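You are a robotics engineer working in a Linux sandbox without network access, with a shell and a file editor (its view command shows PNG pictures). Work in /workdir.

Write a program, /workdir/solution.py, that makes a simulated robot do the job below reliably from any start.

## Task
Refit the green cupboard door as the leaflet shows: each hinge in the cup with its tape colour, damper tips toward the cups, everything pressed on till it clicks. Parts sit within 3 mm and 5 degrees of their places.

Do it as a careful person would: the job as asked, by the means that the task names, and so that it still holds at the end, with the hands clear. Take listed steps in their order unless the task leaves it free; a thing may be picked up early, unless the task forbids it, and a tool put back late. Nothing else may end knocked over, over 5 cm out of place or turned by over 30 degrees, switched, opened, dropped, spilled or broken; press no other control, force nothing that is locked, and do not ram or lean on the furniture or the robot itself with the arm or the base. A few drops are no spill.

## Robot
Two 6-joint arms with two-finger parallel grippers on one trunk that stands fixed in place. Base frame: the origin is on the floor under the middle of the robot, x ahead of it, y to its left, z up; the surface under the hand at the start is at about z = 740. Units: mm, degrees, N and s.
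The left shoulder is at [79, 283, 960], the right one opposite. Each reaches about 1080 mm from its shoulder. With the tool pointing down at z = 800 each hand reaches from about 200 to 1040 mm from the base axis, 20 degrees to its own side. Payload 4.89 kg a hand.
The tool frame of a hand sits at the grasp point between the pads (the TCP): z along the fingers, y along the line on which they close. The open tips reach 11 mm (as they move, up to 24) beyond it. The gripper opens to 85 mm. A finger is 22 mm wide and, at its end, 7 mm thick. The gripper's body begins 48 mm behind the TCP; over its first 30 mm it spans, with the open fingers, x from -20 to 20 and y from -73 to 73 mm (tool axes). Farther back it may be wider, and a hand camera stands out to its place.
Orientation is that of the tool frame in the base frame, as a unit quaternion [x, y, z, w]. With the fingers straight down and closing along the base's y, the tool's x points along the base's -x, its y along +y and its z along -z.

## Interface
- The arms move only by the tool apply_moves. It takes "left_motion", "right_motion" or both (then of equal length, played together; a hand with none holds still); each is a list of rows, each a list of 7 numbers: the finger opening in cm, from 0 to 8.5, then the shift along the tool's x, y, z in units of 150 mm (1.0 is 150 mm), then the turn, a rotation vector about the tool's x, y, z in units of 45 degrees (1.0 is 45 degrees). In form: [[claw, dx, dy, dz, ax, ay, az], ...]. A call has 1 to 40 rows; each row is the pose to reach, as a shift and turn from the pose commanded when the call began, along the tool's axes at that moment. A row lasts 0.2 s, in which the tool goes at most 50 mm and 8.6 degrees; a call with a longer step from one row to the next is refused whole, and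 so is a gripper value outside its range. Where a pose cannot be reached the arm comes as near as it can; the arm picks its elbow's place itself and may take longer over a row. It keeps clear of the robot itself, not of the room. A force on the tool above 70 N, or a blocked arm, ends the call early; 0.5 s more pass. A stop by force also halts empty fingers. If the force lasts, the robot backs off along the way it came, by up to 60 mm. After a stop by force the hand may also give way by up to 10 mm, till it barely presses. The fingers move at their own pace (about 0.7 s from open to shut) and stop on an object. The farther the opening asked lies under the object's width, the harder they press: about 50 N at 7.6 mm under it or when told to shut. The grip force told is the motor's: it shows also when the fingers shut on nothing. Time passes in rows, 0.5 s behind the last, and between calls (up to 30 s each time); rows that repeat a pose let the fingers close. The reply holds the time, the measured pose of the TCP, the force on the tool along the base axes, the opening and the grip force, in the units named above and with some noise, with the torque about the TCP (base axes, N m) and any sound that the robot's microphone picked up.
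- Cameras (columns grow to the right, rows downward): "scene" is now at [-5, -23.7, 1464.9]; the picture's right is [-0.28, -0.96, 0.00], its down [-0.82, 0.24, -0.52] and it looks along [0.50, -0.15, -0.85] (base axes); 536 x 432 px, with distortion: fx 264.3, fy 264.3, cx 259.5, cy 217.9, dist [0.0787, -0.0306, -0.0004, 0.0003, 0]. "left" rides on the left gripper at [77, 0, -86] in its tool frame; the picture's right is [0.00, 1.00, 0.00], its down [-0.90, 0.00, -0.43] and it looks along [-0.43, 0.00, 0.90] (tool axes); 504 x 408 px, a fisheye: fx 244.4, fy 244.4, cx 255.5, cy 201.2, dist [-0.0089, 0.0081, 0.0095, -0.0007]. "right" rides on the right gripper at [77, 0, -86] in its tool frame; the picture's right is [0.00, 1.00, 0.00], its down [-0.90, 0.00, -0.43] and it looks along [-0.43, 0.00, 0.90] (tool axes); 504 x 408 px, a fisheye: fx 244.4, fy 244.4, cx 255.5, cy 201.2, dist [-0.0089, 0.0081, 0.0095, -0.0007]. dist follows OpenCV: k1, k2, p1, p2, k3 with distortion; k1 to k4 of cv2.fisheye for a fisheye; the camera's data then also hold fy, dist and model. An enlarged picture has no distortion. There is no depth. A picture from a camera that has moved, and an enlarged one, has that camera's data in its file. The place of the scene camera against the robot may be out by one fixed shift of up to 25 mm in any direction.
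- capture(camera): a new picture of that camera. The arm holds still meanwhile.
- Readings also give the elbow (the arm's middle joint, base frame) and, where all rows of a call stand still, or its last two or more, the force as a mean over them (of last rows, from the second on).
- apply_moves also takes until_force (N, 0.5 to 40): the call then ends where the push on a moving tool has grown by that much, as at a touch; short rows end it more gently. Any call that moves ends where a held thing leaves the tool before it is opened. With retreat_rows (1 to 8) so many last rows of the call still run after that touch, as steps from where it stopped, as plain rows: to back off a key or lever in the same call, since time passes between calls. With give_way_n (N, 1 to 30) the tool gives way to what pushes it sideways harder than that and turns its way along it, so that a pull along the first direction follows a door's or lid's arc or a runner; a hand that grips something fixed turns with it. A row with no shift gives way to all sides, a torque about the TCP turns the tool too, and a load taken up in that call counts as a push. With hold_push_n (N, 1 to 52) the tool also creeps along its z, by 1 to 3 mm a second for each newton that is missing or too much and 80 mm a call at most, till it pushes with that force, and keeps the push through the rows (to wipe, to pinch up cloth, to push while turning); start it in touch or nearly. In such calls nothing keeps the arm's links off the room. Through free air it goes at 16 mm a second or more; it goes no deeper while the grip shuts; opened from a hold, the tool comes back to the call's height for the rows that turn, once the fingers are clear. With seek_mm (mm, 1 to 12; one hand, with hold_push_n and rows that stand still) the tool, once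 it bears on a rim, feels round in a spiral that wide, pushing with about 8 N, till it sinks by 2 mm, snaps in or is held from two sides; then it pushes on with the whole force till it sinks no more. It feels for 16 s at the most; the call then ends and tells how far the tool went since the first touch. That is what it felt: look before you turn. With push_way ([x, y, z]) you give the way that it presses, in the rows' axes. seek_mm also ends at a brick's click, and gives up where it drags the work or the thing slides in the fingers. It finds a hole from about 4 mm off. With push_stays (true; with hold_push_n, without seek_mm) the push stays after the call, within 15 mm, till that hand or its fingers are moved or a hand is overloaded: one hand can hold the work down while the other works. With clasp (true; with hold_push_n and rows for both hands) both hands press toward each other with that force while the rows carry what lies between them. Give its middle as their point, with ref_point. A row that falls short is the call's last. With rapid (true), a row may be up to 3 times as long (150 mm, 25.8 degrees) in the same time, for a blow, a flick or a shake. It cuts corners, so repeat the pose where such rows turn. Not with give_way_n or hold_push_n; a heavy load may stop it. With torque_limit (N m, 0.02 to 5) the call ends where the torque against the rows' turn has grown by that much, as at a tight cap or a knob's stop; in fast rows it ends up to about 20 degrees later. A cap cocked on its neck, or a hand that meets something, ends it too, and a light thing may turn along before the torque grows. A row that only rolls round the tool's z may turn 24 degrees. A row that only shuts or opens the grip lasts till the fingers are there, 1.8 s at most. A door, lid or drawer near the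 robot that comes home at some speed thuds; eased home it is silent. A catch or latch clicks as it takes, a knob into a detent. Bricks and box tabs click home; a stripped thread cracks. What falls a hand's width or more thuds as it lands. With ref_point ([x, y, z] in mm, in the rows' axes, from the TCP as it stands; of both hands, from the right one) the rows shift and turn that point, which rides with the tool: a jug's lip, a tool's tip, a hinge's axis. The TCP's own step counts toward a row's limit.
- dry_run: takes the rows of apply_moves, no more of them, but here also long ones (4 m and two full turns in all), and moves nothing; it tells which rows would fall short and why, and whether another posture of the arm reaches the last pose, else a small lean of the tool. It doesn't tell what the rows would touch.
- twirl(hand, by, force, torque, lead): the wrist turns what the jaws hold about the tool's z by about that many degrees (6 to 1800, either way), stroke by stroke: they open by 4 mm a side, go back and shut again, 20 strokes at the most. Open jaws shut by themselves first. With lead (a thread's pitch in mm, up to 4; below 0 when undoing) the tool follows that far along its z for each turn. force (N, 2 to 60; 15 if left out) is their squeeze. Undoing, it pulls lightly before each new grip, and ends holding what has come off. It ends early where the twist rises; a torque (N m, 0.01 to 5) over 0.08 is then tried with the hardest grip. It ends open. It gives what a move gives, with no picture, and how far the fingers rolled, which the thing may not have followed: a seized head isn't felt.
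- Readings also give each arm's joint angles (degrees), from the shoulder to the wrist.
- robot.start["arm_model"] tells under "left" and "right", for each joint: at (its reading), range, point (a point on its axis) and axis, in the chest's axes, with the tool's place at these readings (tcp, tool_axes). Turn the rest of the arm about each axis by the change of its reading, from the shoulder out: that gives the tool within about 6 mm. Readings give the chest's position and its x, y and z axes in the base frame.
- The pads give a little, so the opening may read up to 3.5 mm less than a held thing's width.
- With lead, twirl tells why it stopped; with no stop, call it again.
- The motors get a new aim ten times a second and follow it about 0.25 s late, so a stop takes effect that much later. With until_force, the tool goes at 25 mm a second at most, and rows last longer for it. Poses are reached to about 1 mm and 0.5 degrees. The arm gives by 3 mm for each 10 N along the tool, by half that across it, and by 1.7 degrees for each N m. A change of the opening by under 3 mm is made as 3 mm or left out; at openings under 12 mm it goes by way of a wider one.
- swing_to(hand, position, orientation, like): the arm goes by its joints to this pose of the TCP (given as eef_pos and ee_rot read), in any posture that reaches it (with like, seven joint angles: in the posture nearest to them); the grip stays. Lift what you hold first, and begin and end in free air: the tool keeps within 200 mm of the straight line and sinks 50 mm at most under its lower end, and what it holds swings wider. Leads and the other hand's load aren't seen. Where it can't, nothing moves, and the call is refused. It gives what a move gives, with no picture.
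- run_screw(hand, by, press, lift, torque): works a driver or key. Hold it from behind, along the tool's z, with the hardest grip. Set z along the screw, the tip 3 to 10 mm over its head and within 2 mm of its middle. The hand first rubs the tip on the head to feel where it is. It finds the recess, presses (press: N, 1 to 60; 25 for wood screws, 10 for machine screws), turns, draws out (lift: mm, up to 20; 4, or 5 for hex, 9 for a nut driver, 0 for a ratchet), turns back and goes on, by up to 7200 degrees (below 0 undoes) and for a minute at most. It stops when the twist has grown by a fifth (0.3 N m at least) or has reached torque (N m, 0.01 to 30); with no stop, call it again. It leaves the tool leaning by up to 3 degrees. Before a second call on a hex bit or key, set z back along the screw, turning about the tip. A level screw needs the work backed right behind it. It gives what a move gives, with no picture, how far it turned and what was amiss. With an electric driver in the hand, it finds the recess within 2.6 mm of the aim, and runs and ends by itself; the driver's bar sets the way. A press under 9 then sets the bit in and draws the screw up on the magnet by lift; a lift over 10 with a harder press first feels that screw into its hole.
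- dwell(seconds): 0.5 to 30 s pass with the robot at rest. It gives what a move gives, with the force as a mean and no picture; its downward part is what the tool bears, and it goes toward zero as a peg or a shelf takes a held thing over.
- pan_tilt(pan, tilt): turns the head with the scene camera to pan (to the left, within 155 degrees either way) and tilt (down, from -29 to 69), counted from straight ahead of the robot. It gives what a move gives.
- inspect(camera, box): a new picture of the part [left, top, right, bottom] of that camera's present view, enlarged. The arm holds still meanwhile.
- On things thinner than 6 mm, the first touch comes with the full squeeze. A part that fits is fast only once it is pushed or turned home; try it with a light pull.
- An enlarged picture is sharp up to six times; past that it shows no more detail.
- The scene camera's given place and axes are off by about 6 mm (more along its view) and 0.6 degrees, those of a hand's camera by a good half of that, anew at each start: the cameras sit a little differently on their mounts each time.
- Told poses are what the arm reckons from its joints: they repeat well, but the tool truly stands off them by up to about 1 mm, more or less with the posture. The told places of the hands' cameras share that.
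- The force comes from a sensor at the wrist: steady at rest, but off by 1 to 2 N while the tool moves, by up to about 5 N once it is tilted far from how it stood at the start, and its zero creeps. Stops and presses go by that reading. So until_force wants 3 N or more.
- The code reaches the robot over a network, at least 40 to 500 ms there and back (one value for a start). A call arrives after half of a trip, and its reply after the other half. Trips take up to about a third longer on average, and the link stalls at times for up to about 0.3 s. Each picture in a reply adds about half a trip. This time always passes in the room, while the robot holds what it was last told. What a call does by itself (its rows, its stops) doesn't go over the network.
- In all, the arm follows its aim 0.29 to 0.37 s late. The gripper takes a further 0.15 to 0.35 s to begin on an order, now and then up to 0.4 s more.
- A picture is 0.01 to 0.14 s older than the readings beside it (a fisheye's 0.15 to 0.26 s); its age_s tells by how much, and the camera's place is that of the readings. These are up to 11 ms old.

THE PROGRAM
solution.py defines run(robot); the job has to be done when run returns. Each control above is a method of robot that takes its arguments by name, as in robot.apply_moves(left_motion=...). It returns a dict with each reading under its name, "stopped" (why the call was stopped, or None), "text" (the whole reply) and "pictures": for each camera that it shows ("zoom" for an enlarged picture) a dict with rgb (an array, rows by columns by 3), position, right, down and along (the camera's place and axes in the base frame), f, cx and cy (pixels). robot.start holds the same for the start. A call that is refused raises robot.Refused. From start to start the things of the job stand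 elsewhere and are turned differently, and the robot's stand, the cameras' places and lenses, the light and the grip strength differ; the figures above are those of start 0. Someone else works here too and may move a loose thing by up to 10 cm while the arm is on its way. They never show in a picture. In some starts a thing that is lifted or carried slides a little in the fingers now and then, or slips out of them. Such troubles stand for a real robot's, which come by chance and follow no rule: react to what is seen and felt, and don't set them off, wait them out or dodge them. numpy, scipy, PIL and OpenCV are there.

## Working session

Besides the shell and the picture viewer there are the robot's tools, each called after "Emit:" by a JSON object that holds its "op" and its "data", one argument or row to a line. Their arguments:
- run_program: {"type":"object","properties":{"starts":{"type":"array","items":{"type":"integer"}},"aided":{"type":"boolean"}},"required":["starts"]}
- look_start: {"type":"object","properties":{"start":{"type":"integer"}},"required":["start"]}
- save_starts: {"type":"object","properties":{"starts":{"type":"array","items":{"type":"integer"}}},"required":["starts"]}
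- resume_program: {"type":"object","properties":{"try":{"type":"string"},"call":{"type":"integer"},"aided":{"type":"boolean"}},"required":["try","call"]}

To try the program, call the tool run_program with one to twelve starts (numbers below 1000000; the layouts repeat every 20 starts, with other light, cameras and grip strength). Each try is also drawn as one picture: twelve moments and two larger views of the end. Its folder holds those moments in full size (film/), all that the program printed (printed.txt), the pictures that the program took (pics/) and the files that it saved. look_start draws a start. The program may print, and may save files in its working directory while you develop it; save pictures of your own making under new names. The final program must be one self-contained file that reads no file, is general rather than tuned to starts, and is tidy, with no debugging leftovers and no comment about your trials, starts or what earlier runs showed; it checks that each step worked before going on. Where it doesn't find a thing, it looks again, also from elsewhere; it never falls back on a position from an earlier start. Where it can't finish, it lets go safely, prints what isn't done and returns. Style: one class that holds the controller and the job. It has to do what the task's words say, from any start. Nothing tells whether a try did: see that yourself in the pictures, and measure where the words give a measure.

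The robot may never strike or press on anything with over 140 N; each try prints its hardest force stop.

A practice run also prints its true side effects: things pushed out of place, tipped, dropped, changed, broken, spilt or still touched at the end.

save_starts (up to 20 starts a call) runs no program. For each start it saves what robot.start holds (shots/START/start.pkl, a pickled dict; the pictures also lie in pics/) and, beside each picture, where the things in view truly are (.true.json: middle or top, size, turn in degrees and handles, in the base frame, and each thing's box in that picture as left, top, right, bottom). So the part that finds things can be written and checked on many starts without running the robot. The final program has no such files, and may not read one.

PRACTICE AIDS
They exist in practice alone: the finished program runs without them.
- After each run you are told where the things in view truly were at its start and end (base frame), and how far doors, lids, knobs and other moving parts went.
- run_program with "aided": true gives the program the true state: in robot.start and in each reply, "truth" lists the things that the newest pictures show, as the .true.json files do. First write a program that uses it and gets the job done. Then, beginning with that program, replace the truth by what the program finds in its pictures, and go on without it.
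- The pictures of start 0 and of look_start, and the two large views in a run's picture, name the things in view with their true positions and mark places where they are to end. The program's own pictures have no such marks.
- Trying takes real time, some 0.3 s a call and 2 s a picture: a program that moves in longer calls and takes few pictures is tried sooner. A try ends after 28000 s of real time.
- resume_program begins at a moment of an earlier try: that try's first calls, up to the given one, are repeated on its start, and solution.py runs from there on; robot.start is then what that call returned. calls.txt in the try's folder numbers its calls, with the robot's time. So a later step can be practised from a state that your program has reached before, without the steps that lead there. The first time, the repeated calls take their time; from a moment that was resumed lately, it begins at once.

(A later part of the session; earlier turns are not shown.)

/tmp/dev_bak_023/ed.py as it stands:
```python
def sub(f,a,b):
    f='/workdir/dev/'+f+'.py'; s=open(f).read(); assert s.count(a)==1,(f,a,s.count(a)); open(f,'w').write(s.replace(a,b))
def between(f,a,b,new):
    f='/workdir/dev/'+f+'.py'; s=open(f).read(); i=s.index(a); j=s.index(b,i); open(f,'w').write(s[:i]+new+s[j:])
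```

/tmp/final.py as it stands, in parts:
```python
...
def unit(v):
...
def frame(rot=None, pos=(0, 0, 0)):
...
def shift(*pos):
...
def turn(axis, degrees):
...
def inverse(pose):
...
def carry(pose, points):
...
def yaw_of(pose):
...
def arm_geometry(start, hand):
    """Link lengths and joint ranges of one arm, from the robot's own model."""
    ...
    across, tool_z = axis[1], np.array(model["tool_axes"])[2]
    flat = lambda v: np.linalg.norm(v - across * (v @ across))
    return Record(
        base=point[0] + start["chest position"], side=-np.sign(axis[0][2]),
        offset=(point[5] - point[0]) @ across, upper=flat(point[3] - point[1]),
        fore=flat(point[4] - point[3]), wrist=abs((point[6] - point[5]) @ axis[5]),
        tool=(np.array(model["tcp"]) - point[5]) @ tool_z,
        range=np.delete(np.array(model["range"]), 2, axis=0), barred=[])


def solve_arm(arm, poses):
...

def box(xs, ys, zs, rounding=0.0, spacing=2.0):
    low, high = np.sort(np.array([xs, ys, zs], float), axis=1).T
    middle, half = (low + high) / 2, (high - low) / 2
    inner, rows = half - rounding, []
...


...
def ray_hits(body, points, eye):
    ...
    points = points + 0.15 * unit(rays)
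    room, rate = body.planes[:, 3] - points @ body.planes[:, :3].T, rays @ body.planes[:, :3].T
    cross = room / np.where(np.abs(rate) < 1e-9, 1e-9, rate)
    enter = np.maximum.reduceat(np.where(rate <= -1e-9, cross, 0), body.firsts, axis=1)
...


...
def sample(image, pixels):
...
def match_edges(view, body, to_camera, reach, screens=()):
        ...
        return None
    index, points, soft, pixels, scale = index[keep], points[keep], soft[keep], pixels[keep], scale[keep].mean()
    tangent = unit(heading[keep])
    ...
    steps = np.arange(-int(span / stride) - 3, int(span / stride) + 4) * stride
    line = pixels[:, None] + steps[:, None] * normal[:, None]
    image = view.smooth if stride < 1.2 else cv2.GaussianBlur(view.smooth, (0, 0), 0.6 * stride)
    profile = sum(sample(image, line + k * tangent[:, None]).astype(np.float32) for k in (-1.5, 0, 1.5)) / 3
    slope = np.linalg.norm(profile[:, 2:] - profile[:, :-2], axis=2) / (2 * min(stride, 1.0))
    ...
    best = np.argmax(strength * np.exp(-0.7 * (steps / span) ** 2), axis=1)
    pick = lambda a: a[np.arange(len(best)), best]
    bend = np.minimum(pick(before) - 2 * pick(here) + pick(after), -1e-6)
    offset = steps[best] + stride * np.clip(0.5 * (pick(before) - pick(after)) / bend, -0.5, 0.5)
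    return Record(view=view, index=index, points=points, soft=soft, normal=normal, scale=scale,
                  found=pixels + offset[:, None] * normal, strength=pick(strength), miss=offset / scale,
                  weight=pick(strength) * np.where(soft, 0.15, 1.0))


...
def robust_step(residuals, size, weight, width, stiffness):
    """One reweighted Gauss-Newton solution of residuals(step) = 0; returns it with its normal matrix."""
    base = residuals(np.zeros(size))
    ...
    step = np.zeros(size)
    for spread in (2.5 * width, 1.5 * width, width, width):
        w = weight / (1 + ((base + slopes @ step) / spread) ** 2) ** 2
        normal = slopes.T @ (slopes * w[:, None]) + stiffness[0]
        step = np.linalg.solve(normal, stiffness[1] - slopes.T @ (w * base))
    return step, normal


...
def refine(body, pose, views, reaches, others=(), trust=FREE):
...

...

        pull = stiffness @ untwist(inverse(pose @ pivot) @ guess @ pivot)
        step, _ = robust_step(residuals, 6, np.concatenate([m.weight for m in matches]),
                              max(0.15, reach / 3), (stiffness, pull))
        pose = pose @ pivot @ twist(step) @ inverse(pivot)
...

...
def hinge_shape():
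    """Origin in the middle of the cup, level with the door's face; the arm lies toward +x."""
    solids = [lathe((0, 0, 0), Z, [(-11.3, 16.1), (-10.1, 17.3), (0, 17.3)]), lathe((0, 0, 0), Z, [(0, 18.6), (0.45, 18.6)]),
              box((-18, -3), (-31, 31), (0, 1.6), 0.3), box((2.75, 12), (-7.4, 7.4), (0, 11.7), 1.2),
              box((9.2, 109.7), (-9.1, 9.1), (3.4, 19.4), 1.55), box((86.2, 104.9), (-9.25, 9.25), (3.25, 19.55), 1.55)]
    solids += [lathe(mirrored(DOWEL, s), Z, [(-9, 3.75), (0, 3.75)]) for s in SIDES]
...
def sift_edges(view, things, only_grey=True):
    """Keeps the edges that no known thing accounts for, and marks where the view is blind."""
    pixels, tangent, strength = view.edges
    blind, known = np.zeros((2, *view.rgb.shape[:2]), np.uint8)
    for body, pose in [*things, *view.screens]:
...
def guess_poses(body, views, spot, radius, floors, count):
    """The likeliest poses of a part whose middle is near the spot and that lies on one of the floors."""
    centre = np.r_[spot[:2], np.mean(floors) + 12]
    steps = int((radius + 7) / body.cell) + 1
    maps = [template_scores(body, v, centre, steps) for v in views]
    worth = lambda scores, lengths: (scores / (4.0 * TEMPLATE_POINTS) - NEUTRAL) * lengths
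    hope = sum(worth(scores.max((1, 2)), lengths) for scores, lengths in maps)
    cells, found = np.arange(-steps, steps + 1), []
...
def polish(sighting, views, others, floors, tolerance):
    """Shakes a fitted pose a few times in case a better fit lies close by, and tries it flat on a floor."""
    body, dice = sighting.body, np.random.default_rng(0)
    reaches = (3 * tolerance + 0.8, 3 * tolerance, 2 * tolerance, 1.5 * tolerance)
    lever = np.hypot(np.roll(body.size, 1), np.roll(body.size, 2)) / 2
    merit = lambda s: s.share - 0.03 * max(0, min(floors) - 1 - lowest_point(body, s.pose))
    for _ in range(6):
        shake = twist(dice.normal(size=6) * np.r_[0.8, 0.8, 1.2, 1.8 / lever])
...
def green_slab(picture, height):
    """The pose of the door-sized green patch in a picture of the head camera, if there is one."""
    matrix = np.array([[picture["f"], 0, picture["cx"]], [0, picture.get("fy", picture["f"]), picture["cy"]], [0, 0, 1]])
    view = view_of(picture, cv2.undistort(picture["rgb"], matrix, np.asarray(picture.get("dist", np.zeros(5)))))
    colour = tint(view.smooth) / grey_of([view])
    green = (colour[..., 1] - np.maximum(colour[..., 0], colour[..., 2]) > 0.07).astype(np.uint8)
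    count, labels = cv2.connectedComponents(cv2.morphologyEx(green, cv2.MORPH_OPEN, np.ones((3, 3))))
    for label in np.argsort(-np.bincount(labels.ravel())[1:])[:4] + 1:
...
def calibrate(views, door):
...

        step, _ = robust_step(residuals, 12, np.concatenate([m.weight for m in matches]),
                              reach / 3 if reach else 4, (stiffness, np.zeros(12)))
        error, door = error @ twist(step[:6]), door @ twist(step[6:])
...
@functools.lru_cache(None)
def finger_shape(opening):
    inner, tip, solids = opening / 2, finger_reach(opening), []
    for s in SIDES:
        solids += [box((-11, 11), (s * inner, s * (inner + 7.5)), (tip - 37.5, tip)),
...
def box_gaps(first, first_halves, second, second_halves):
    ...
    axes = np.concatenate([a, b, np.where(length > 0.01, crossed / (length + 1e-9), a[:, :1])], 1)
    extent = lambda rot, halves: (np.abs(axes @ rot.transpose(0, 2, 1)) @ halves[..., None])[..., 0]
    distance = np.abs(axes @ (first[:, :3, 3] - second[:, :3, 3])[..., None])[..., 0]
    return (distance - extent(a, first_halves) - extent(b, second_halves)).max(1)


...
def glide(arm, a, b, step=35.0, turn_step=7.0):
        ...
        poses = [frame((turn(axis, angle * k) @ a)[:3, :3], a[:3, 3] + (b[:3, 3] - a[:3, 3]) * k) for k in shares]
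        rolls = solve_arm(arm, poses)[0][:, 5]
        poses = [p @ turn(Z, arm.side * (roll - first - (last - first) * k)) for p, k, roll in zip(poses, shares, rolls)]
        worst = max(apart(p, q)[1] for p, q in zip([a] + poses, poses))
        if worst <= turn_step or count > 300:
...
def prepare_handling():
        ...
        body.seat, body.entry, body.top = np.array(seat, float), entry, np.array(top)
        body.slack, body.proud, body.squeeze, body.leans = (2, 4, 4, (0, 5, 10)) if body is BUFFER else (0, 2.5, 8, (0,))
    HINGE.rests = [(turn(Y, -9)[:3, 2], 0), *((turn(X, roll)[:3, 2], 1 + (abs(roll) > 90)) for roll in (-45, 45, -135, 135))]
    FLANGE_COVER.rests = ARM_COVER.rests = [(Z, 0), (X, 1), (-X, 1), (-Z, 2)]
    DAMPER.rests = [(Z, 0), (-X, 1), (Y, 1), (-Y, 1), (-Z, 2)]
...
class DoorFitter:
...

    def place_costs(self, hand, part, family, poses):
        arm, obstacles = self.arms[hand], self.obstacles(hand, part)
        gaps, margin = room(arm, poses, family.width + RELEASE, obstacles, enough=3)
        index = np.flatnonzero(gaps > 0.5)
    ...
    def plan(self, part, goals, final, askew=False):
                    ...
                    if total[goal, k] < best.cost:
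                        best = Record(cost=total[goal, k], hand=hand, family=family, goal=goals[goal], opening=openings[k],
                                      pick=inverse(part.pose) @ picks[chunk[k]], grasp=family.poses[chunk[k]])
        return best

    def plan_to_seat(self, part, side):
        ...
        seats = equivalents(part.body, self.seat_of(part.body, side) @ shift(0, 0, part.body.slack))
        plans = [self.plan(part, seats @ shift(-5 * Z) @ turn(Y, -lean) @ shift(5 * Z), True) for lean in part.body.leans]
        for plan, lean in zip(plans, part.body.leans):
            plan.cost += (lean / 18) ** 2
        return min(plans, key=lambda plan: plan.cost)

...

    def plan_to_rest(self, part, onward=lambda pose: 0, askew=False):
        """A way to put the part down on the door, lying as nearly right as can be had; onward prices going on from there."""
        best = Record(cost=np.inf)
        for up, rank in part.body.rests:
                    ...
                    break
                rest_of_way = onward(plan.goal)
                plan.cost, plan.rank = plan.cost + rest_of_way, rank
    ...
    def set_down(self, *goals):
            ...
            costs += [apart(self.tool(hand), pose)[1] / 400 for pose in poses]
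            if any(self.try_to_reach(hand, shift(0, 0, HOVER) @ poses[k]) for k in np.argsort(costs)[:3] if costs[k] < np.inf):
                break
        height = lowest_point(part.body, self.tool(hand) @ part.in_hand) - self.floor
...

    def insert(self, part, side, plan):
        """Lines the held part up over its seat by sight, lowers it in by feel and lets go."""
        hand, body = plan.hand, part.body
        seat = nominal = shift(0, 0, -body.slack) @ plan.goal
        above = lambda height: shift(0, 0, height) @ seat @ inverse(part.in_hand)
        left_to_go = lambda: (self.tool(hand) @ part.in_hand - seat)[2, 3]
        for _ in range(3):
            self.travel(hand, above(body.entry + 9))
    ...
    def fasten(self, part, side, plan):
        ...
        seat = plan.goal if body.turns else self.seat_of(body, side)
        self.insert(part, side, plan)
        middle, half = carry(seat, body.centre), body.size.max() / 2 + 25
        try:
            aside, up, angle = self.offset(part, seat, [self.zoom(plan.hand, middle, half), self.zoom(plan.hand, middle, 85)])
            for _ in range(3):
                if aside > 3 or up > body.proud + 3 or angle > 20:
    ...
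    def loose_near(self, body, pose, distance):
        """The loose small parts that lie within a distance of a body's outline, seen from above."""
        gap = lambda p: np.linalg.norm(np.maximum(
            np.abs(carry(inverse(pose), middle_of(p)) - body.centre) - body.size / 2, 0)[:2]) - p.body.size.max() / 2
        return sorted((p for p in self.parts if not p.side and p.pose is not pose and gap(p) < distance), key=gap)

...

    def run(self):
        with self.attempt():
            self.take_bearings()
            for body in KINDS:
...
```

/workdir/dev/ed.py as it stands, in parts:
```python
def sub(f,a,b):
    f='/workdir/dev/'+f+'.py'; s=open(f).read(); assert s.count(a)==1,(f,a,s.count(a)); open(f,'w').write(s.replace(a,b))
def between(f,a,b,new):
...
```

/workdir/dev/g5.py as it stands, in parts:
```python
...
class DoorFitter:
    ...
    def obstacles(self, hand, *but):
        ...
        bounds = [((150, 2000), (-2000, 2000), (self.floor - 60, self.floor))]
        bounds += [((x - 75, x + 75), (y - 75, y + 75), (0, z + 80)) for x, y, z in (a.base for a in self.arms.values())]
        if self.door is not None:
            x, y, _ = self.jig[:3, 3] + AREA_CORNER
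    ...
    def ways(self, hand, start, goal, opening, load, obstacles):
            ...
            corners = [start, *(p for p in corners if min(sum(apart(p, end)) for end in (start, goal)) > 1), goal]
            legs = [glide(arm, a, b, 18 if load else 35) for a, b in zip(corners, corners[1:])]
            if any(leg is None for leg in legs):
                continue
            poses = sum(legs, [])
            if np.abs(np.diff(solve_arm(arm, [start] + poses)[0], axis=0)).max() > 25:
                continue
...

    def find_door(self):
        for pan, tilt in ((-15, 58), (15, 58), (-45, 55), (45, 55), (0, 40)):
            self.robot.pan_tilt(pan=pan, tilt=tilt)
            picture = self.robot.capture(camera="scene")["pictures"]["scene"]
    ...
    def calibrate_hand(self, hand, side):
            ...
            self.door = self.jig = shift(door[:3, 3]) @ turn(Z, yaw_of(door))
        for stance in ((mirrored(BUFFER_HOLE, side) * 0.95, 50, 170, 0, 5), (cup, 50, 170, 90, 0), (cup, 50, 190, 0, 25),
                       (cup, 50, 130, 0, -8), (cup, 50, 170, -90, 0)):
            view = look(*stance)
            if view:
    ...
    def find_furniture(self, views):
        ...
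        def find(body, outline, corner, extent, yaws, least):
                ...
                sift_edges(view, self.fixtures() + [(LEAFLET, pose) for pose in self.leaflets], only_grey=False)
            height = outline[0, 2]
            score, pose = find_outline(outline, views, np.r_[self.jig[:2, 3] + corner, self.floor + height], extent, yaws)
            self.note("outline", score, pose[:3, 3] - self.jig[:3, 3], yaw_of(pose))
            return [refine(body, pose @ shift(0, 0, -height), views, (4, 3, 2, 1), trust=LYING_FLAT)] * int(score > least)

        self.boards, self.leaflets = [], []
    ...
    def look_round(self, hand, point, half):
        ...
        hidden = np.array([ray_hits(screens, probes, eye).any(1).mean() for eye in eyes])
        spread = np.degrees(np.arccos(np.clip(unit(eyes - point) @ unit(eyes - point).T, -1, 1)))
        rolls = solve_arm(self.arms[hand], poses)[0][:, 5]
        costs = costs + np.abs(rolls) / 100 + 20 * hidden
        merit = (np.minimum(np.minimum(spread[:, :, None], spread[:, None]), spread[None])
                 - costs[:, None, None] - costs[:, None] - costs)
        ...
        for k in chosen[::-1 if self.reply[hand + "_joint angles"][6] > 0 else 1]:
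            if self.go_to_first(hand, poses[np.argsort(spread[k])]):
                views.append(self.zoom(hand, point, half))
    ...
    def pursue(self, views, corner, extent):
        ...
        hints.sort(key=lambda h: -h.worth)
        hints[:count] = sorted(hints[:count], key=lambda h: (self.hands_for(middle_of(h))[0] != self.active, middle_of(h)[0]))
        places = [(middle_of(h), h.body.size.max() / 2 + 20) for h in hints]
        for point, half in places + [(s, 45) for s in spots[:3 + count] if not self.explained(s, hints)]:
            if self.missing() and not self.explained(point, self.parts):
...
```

```bash
cd /workdir && python3 - <<'EOF'
import sys; sys.path.insert(0,'/workdir/dev')
from ed import *
sub('g0','''    flat = lambda v: np.linalg.norm(v - across * (v @ across))
''','''    upper, fore = np.linalg.norm(np.cross([point[3] - point[1], point[4] - point[3]], across), axis=1)
''')
sub('g0','''        offset=(point[5] - point[0]) @ across, upper=flat(point[3] - point[1]),
        fore=flat(point[4] - point[3]), wrist=abs((point[6] - point[5]) @ axis[5]),
        tool=(np.array(model["tcp"]) - point[5]) @ tool_z,
''','''        offset=(point[5] - point[0]) @ across, upper=upper, fore=fore,
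        wrist=abs((point[6] - point[5]) @ axis[5]), tool=(np.array(model["tcp"]) - point[5]) @ tool_z,
''')
sub('g1','''    room, rate = body.planes[:, 3] - points @ body.planes[:, :3].T, rays @ body.planes[:, :3].T
    cross = room / np.where''','''    depth, rate = body.planes[:, 3] - points @ body.planes[:, :3].T, rays @ body.planes[:, :3].T
    cross = depth / np.where''')
sub('g1','    line = pixels[:, None] + steps','    scan = pixels[:, None] + steps')
sub('g1','sample(image, line + k *','sample(image, scan + k *')
sub('g1','''    pick = lambda a: a[np.arange(len(best)), best]
    bend = np.minimum(pick(before) - 2 * pick(here) + pick(after), -1e-6)
    offset = steps[best] + stride * np.clip(0.5 * (pick(before) - pick(after)) / bend, -0.5, 0.5)
    return Record(view=view, index=index, points=points, soft=soft, normal=normal, scale=scale,
                  found=pixels + offset[:, None] * normal, strength=pick(strength), miss=offset / scale,
                  weight=pick(strength) * np.where(soft, 0.15, 1.0))
''','''    before, here, after, strength = (a[np.arange(len(best)), best] for a in (before, here, after, strength))
    bend = np.minimum(before - 2 * here + after, -1e-6)
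    offset = steps[best] + stride * np.clip(0.5 * (before - after) / bend, -0.5, 0.5)
    return Record(view=view, points=points, soft=soft, normal=normal, scale=scale, strength=strength,
                  found=pixels + offset[:, None] * normal, miss=offset / scale,
                  weight=strength * np.where(soft, 0.15, 1.0))
''')
sub('g1','index, points, soft, pixels, scale = index[keep], points[keep], soft[keep], pixels[keep], scale[keep].mean()','points, soft, pixels, scale = points[keep], soft[keep], pixels[keep], scale[keep].mean()')
sub('g1','''    """One reweighted Gauss-Newton solution of residuals(step) = 0; returns it with its normal matrix."""''','''    """One reweighted Gauss-Newton solution of residuals(step) = 0."""''')
sub('g1','''    for spread in (2.5 * width, 1.5 * width, width, width):
        w = weight / (1 + ((base + slopes @ step) / spread) ** 2) ** 2''','''    for scatter in (2.5 * width, 1.5 * width, width, width):
        w = weight / (1 + ((base + slopes @ step) / scatter) ** 2) ** 2''')
sub('g1','    return step, normal\n','    return step\n')
sub('g1','''        step, _ = robust_step(residuals, 6, np.concatenate([m.weight for m in matches]),
                              max(0.15, reach / 3), (stiffness, pull))''','''        step = robust_step(residuals, 6, np.concatenate([m.weight for m in matches]),
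                           max(0.15, reach / 3), (stiffness, pull))''')
sub('g3','''        step, _ = robust_step(residuals, 12, np.concatenate([m.weight for m in matches]),
                              reach / 3 if reach else 4, (stiffness, np.zeros(12)))''','''        step = robust_step(residuals, 12, np.concatenate([m.weight for m in matches]),
                           reach / 3 if reach else 4, (stiffness, np.zeros(12)))''')
sub('g1','''def box(xs, ys, zs, rounding=0.0, spacing=2.0):
''','''def box(xs, ys, zs, rounding=0.0, spacing=2.0):
    """A block between the given bounds, with samples on its rounded edges."""
''')
sub('g2','''    solids = [lathe((0, 0, 0), Z, [(-11.3, 16.1), (-10.1, 17.3), (0, 17.3)]), lathe((0, 0, 0), Z, [(0, 18.6), (0.45, 18.6)]),
''','''    solids = [lathe((0, 0, 0), Z, [(-11.3, 16.1), (-10.1, 17.3), (0, 17.3)]),
              lathe((0, 0, 0), Z, [(0, 18.6), (0.45, 18.6)]),
''')
sub('g3','''    pixels, tangent, strength = view.edges
    blind, known''','''    pixels, tangent, _ = view.edges
    blind, known''')
sub('g3','''    centre = np.r_[spot[:2], np.mean(floors) + 12]
    steps = int((radius + 7) / body.cell) + 1
    maps = [template_scores(body, v, centre, steps) for v in views]
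    worth = lambda scores, lengths: (scores / (4.0 * TEMPLATE_POINTS) - NEUTRAL) * lengths
''','''    def worth(scores, lengths):
        return (scores / (4.0 * TEMPLATE_POINTS) - NEUTRAL) * lengths

    centre = np.r_[spot[:2], np.mean(floors) + 12]
    steps = int((radius + 7) / body.cell) + 1
    maps = [template_scores(body, v, centre, steps) for v in views]
''')
sub('g3','''    body, dice = sighting.body, np.random.default_rng(0)
''','''    def merit(candidate):
        return candidate.share - 0.03 * max(0, min(floors) - 1 - lowest_point(body, candidate.pose))

    body, dice = sighting.body, np.random.default_rng(0)
''')
sub('g3','''    merit = lambda s: s.share - 0.03 * max(0, min(floors) - 1 - lowest_point(body, s.pose))
''','')
sub('g3','''    matrix = np.array([[picture["f"], 0, picture["cx"]], [0, picture.get("fy", picture["f"]), picture["cy"]], [0, 0, 1]])
''','''    matrix = np.array([[picture["f"], 0, picture["cx"]], [0, picture.get("fy", picture["f"]), picture["cy"]], Z])
''')
sub('g3','    count, labels = cv2.connectedComponents','    _, labels = cv2.connectedComponents')
sub('g4','''def finger_shape(opening):
''','''def finger_shape(opening):
    """Boxes round the fingers, their links and the palm, in the tool's frame."""
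''')
sub('g4','''    extent = lambda rot, halves: (np.abs(axes @ rot.transpose(0, 2, 1)) @ halves[..., None])[..., 0]
    distance = np.abs(axes @ (first[:, :3, 3] - second[:, :3, 3])[..., None])[..., 0]
    return (distance - extent(a, first_halves) - extent(b, second_halves)).max(1)
''','''    extent = sum(np.abs(axes @ rot.transpose(0, 2, 1)) @ halves[..., None]
                 for rot, halves in ((a, first_halves), (b, second_halves)))
    return (np.abs(axes @ (first[:, :3, 3] - second[:, :3, 3])[..., None]) - extent).max((1, 2))
''')
sub('g4','''        rolls = solve_arm(arm, poses)[0][:, 5]
        poses = [p @ turn(Z, arm.side * (roll - first - (last - first) * k)) for p, k, roll in zip(poses, shares, rolls)]
''','''        excess = solve_arm(arm, poses)[0][:, 5] - first - (last - first) * shares
        poses = [pose @ turn(Z, arm.side * roll) for pose, roll in zip(poses, excess)]
''')
sub('g4','''        body.slack, body.proud, body.squeeze, body.leans = (2, 4, 4, (0, 5, 10)) if body is BUFFER else (0, 2.5, 8, (0,))
    HINGE.rests = [(turn(Y, -9)[:3, 2], 0), *((turn(X, roll)[:3, 2], 1 + (abs(roll) > 90)) for roll in (-45, 45, -135, 135))]
''','''        body.slack, body.proud, body.squeeze, body.leans = 0, 2.5, 8, (0,)
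    BUFFER.slack, BUFFER.proud, BUFFER.squeeze, BUFFER.leans = 2, 4, 4, (0, 5, 10)
    HINGE.rests = [(turn(Y, -9)[:3, 2], 0)]
    HINGE.rests += [(turn(X, side * roll)[:3, 2], rank) for rank, roll in ((1, 45), (2, 135)) for side in SIDES]
''')
sub('g5','''        bounds += [((x - 75, x + 75), (y - 75, y + 75), (0, z + 80)) for x, y, z in (a.base for a in self.arms.values())]
''','''        for x, y, z in (arm.base for arm in self.arms.values()):
            bounds.append(((x - 75, x + 75), (y - 75, y + 75), (0, z + 80)))
''')
sub('g5','''            legs = [glide(arm, a, b, 18 if load else 35) for a, b in zip(corners, corners[1:])]
            if any(leg is None for leg in legs):
                continue
            poses = sum(legs, [])
''','''            stretches = [glide(arm, a, b, 18 if load else 35) for a, b in zip(corners, corners[1:])]
            if any(stretch is None for stretch in stretches):
                continue
            poses = sum(stretches, [])
''')
sub('g5','''        for stance in ((mirrored(BUFFER_HOLE, side) * 0.95, 50, 170, 0, 5), (cup, 50, 170, 90, 0), (cup, 50, 190, 0, 25),
                       (cup, 50, 130, 0, -8), (cup, 50, 170, -90, 0)):
''','''        for stance in ((mirrored(BUFFER_HOLE, side) * 0.95, 50, 170, 0, 5), (cup, 50, 170, 90, 0),
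                       (cup, 50, 190, 0, 25), (cup, 50, 130, 0, -8), (cup, 50, 170, -90, 0)):
''')
sub('g5','''            height = outline[0, 2]
            score, pose = find_outline(outline, views, np.r_[self.jig[:2, 3] + corner, self.floor + height], extent, yaws)
            self.note("outline", score, pose[:3, 3] - self.jig[:3, 3], yaw_of(pose))
            return [refine(body, pose @ shift(0, 0, -height), views, (4, 3, 2, 1), trust=LYING_FLAT)] * int(score > least)
''','''            corner = np.r_[self.jig[:2, 3] + corner, self.floor + outline[0, 2]]
            score, pose = find_outline(outline, views, corner, extent, yaws)
            self.note("outline", score, pose[:3, 3] - self.jig[:3, 3], yaw_of(pose))
            if score <= least:
                return []
            return [refine(body, pose @ shift(0, 0, -outline[0, 2]), views, (4, 3, 2, 1), trust=LYING_FLAT)]
''')
sub('g5','''        hints[:count] = sorted(hints[:count], key=lambda h: (self.hands_for(middle_of(h))[0] != self.active, middle_of(h)[0]))
''','''        hints[:count] = sorted(
            hints[:count], key=lambda h: (self.hands_for(middle_of(h))[0] != self.active, middle_of(h)[0]))
''')
s=open('dev/g5.py').read()
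s=s.replace('''        spread = np.degrees(np.arccos(np.clip(unit(eyes - point)''','''        angles = np.degrees(np.arccos(np.clip(unit(eyes - point)''').replace('np.minimum(np.minimum(spread[:, :, None], spread[:, None]), spread[None])','np.minimum(np.minimum(angles[:, :, None], angles[:, None]), angles[None])').replace('poses[np.argsort(spread[k])]','poses[np.argsort(angles[k])]')
s=s.replace('''    def find_door(self):
''','''    def find_door(self):
        """Finds the door roughly, by its colour, with the head camera."""
''')
open('dev/g5.py','w').write(s)
sub('g6','''    def place_costs(self, hand, part, family, poses):
''','''    def place_costs(self, hand, part, family, poses):
        """What the room for letting go and drawing back adds to the cost of each tool pose."""
''')
sub('g6','''                        best = Record(cost=total[goal, k], hand=hand, family=family, goal=goals[goal], opening=openings[k],
                                      pick=inverse(part.pose) @ picks[chunk[k]], grasp=family.poses[chunk[k]])
''','''                        best = Record(cost=total[goal, k], hand=hand, family=family, goal=goals[goal],
                                      opening=openings[k], pick=inverse(part.pose) @ picks[chunk[k]],
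                                      grasp=family.poses[chunk[k]])
''')
sub('g6','''        plans = [self.plan(part, seats @ shift(-5 * Z) @ turn(Y, -lean) @ shift(5 * Z), True) for lean in part.body.leans]
        for plan, lean in zip(plans, part.body.leans):
            plan.cost += (lean / 18) ** 2
''','''        plans = []
        for lean in part.body.leans:
            plans.append(self.plan(part, seats @ shift(-5 * Z) @ turn(Y, -lean) @ shift(5 * Z), True))
            plans[-1].cost += (lean / 18) ** 2
''')
sub('g6','''    def plan_to_rest(self, part, onward=lambda pose: 0, askew=False):
        """A way to put the part down on the door, lying as nearly right as can be had; onward prices going on from there."""
''','''    def plan_to_rest(self, part, onward=None, askew=False):
        """A way to put the part down on the door, lying as nearly right as can be had; onward prices the sequel."""
''')
sub('g6','rest_of_way = onward(plan.goal)','rest_of_way = onward(plan.goal) if onward else 0')
sub('g6','''            if any(self.try_to_reach(hand, shift(0, 0, HOVER) @ poses[k]) for k in np.argsort(costs)[:3] if costs[k] < np.inf):
''','''            best = [poses[k] for k in np.argsort(costs)[:3] if costs[k] < np.inf]
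            if any(self.try_to_reach(hand, shift(0, 0, HOVER) @ pose) for pose in best):
''')
sub('g6','''    def insert(self, part, side, plan):
        """Lines the held part up over its seat by sight, lowers it in by feel and lets go."""
        hand, body = plan.hand, part.body
        seat = nominal = shift(0, 0, -body.slack) @ plan.goal
        above = lambda height: shift(0, 0, height) @ seat @ inverse(part.in_hand)
        left_to_go = lambda: (self.tool(hand) @ part.in_hand - seat)[2, 3]
''','''    def insert(self, part, plan):
        """Lines the held part up over its seat by sight, lowers it in by feel and lets go."""
        def above(height):
            return shift(0, 0, height) @ seat @ inverse(part.in_hand)

        def left_to_go():
            return (self.tool(hand) @ part.in_hand - seat)[2, 3]

        hand, body = plan.hand, part.body
        seat = nominal = shift(0, 0, -body.slack) @ plan.goal
''')
sub('g6','self.insert(part, side, plan)','self.insert(part, plan)')
sub('g6','''            aside, up, angle = self.offset(part, seat, [self.zoom(plan.hand, middle, half), self.zoom(plan.hand, middle, 85)])
''','''            aside, up, angle = self.offset(part, seat, [self.zoom(plan.hand, middle, size) for size in (half, 85)])
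''')
sub('g6','''        gap = lambda p: np.linalg.norm(np.maximum(
            np.abs(carry(inverse(pose), middle_of(p)) - body.centre) - body.size / 2, 0)[:2]) - p.body.size.max() / 2
''','''        def gap(part):
            beyond = np.abs(carry(inverse(pose), middle_of(part)) - body.centre) - body.size / 2
            return np.linalg.norm(np.maximum(beyond, 0)[:2]) - part.body.size.max() / 2

''')
sub('g6','''    def run(self):
''','''    def run(self):
        """Does the job as far as it can be done, leaves the hands clear and tells the outcome."""
''')
EOF
dev/final /tmp/final.py && python3 dev/lint.py /tmp/final.py; dev/o <<'EOF'
R=load_run('023_start48'); e=fitter_of(R)
import pickle
st=pickle.load(open('/workdir/shots/0/start.pkl','rb'))
print(arm_geometry(st,'left').upper,arm_geometry(st,'left').fore,R.d['arms']['left'].upper,R.d['arms']['left'].fore)
f=sorted(glob.glob(R.dir+'/state[0-9]*.pkl'),key=lambda f:int(f.split('state')[-1][:-4]))
R=load_run('023_start48',f[0].split('/')[-1]); e=fitter_of(R)
for p in e.parts:
    if p.body is HINGE: t=time.time(); print(show_plan(e.plan_step(p,1)[0]),time.time()-t)
import collections
c=collections.Counter()
for j in glob.glob('/workdir/runs/*/pics/000_*.json'):
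    d=json.load(open(j)); c[(j.split('_')[-1],d.get('model'))]+=1
print(c)
EOF
```

```text
1898 lines
unused top ['run']
unused methods ['__init__']
unused attrs []
no docstring: ['__init__']
424.96004746807154 391.93868676040444 424.9706656860338 392.0622462587429
up0 cost 0.06 r w18 open30 tilt 9/0 tip [26.  0.  6.] 0.11763858795166016
up0 cost 0.07 r w18 open30 tilt 5/10 tip [27.4  0.   4. ] 0.06128573417663574
Counter({('left.json', 'fisheye'): 58, ('scene.json', 'radial'): 58, ('right.json', 'fisheye'): 58})
```

```bash
cd /workdir && dev/b && rm -rf /tmp/dev_bak_024 && cp -r dev /tmp/dev_bak_024
```

```text
built
```

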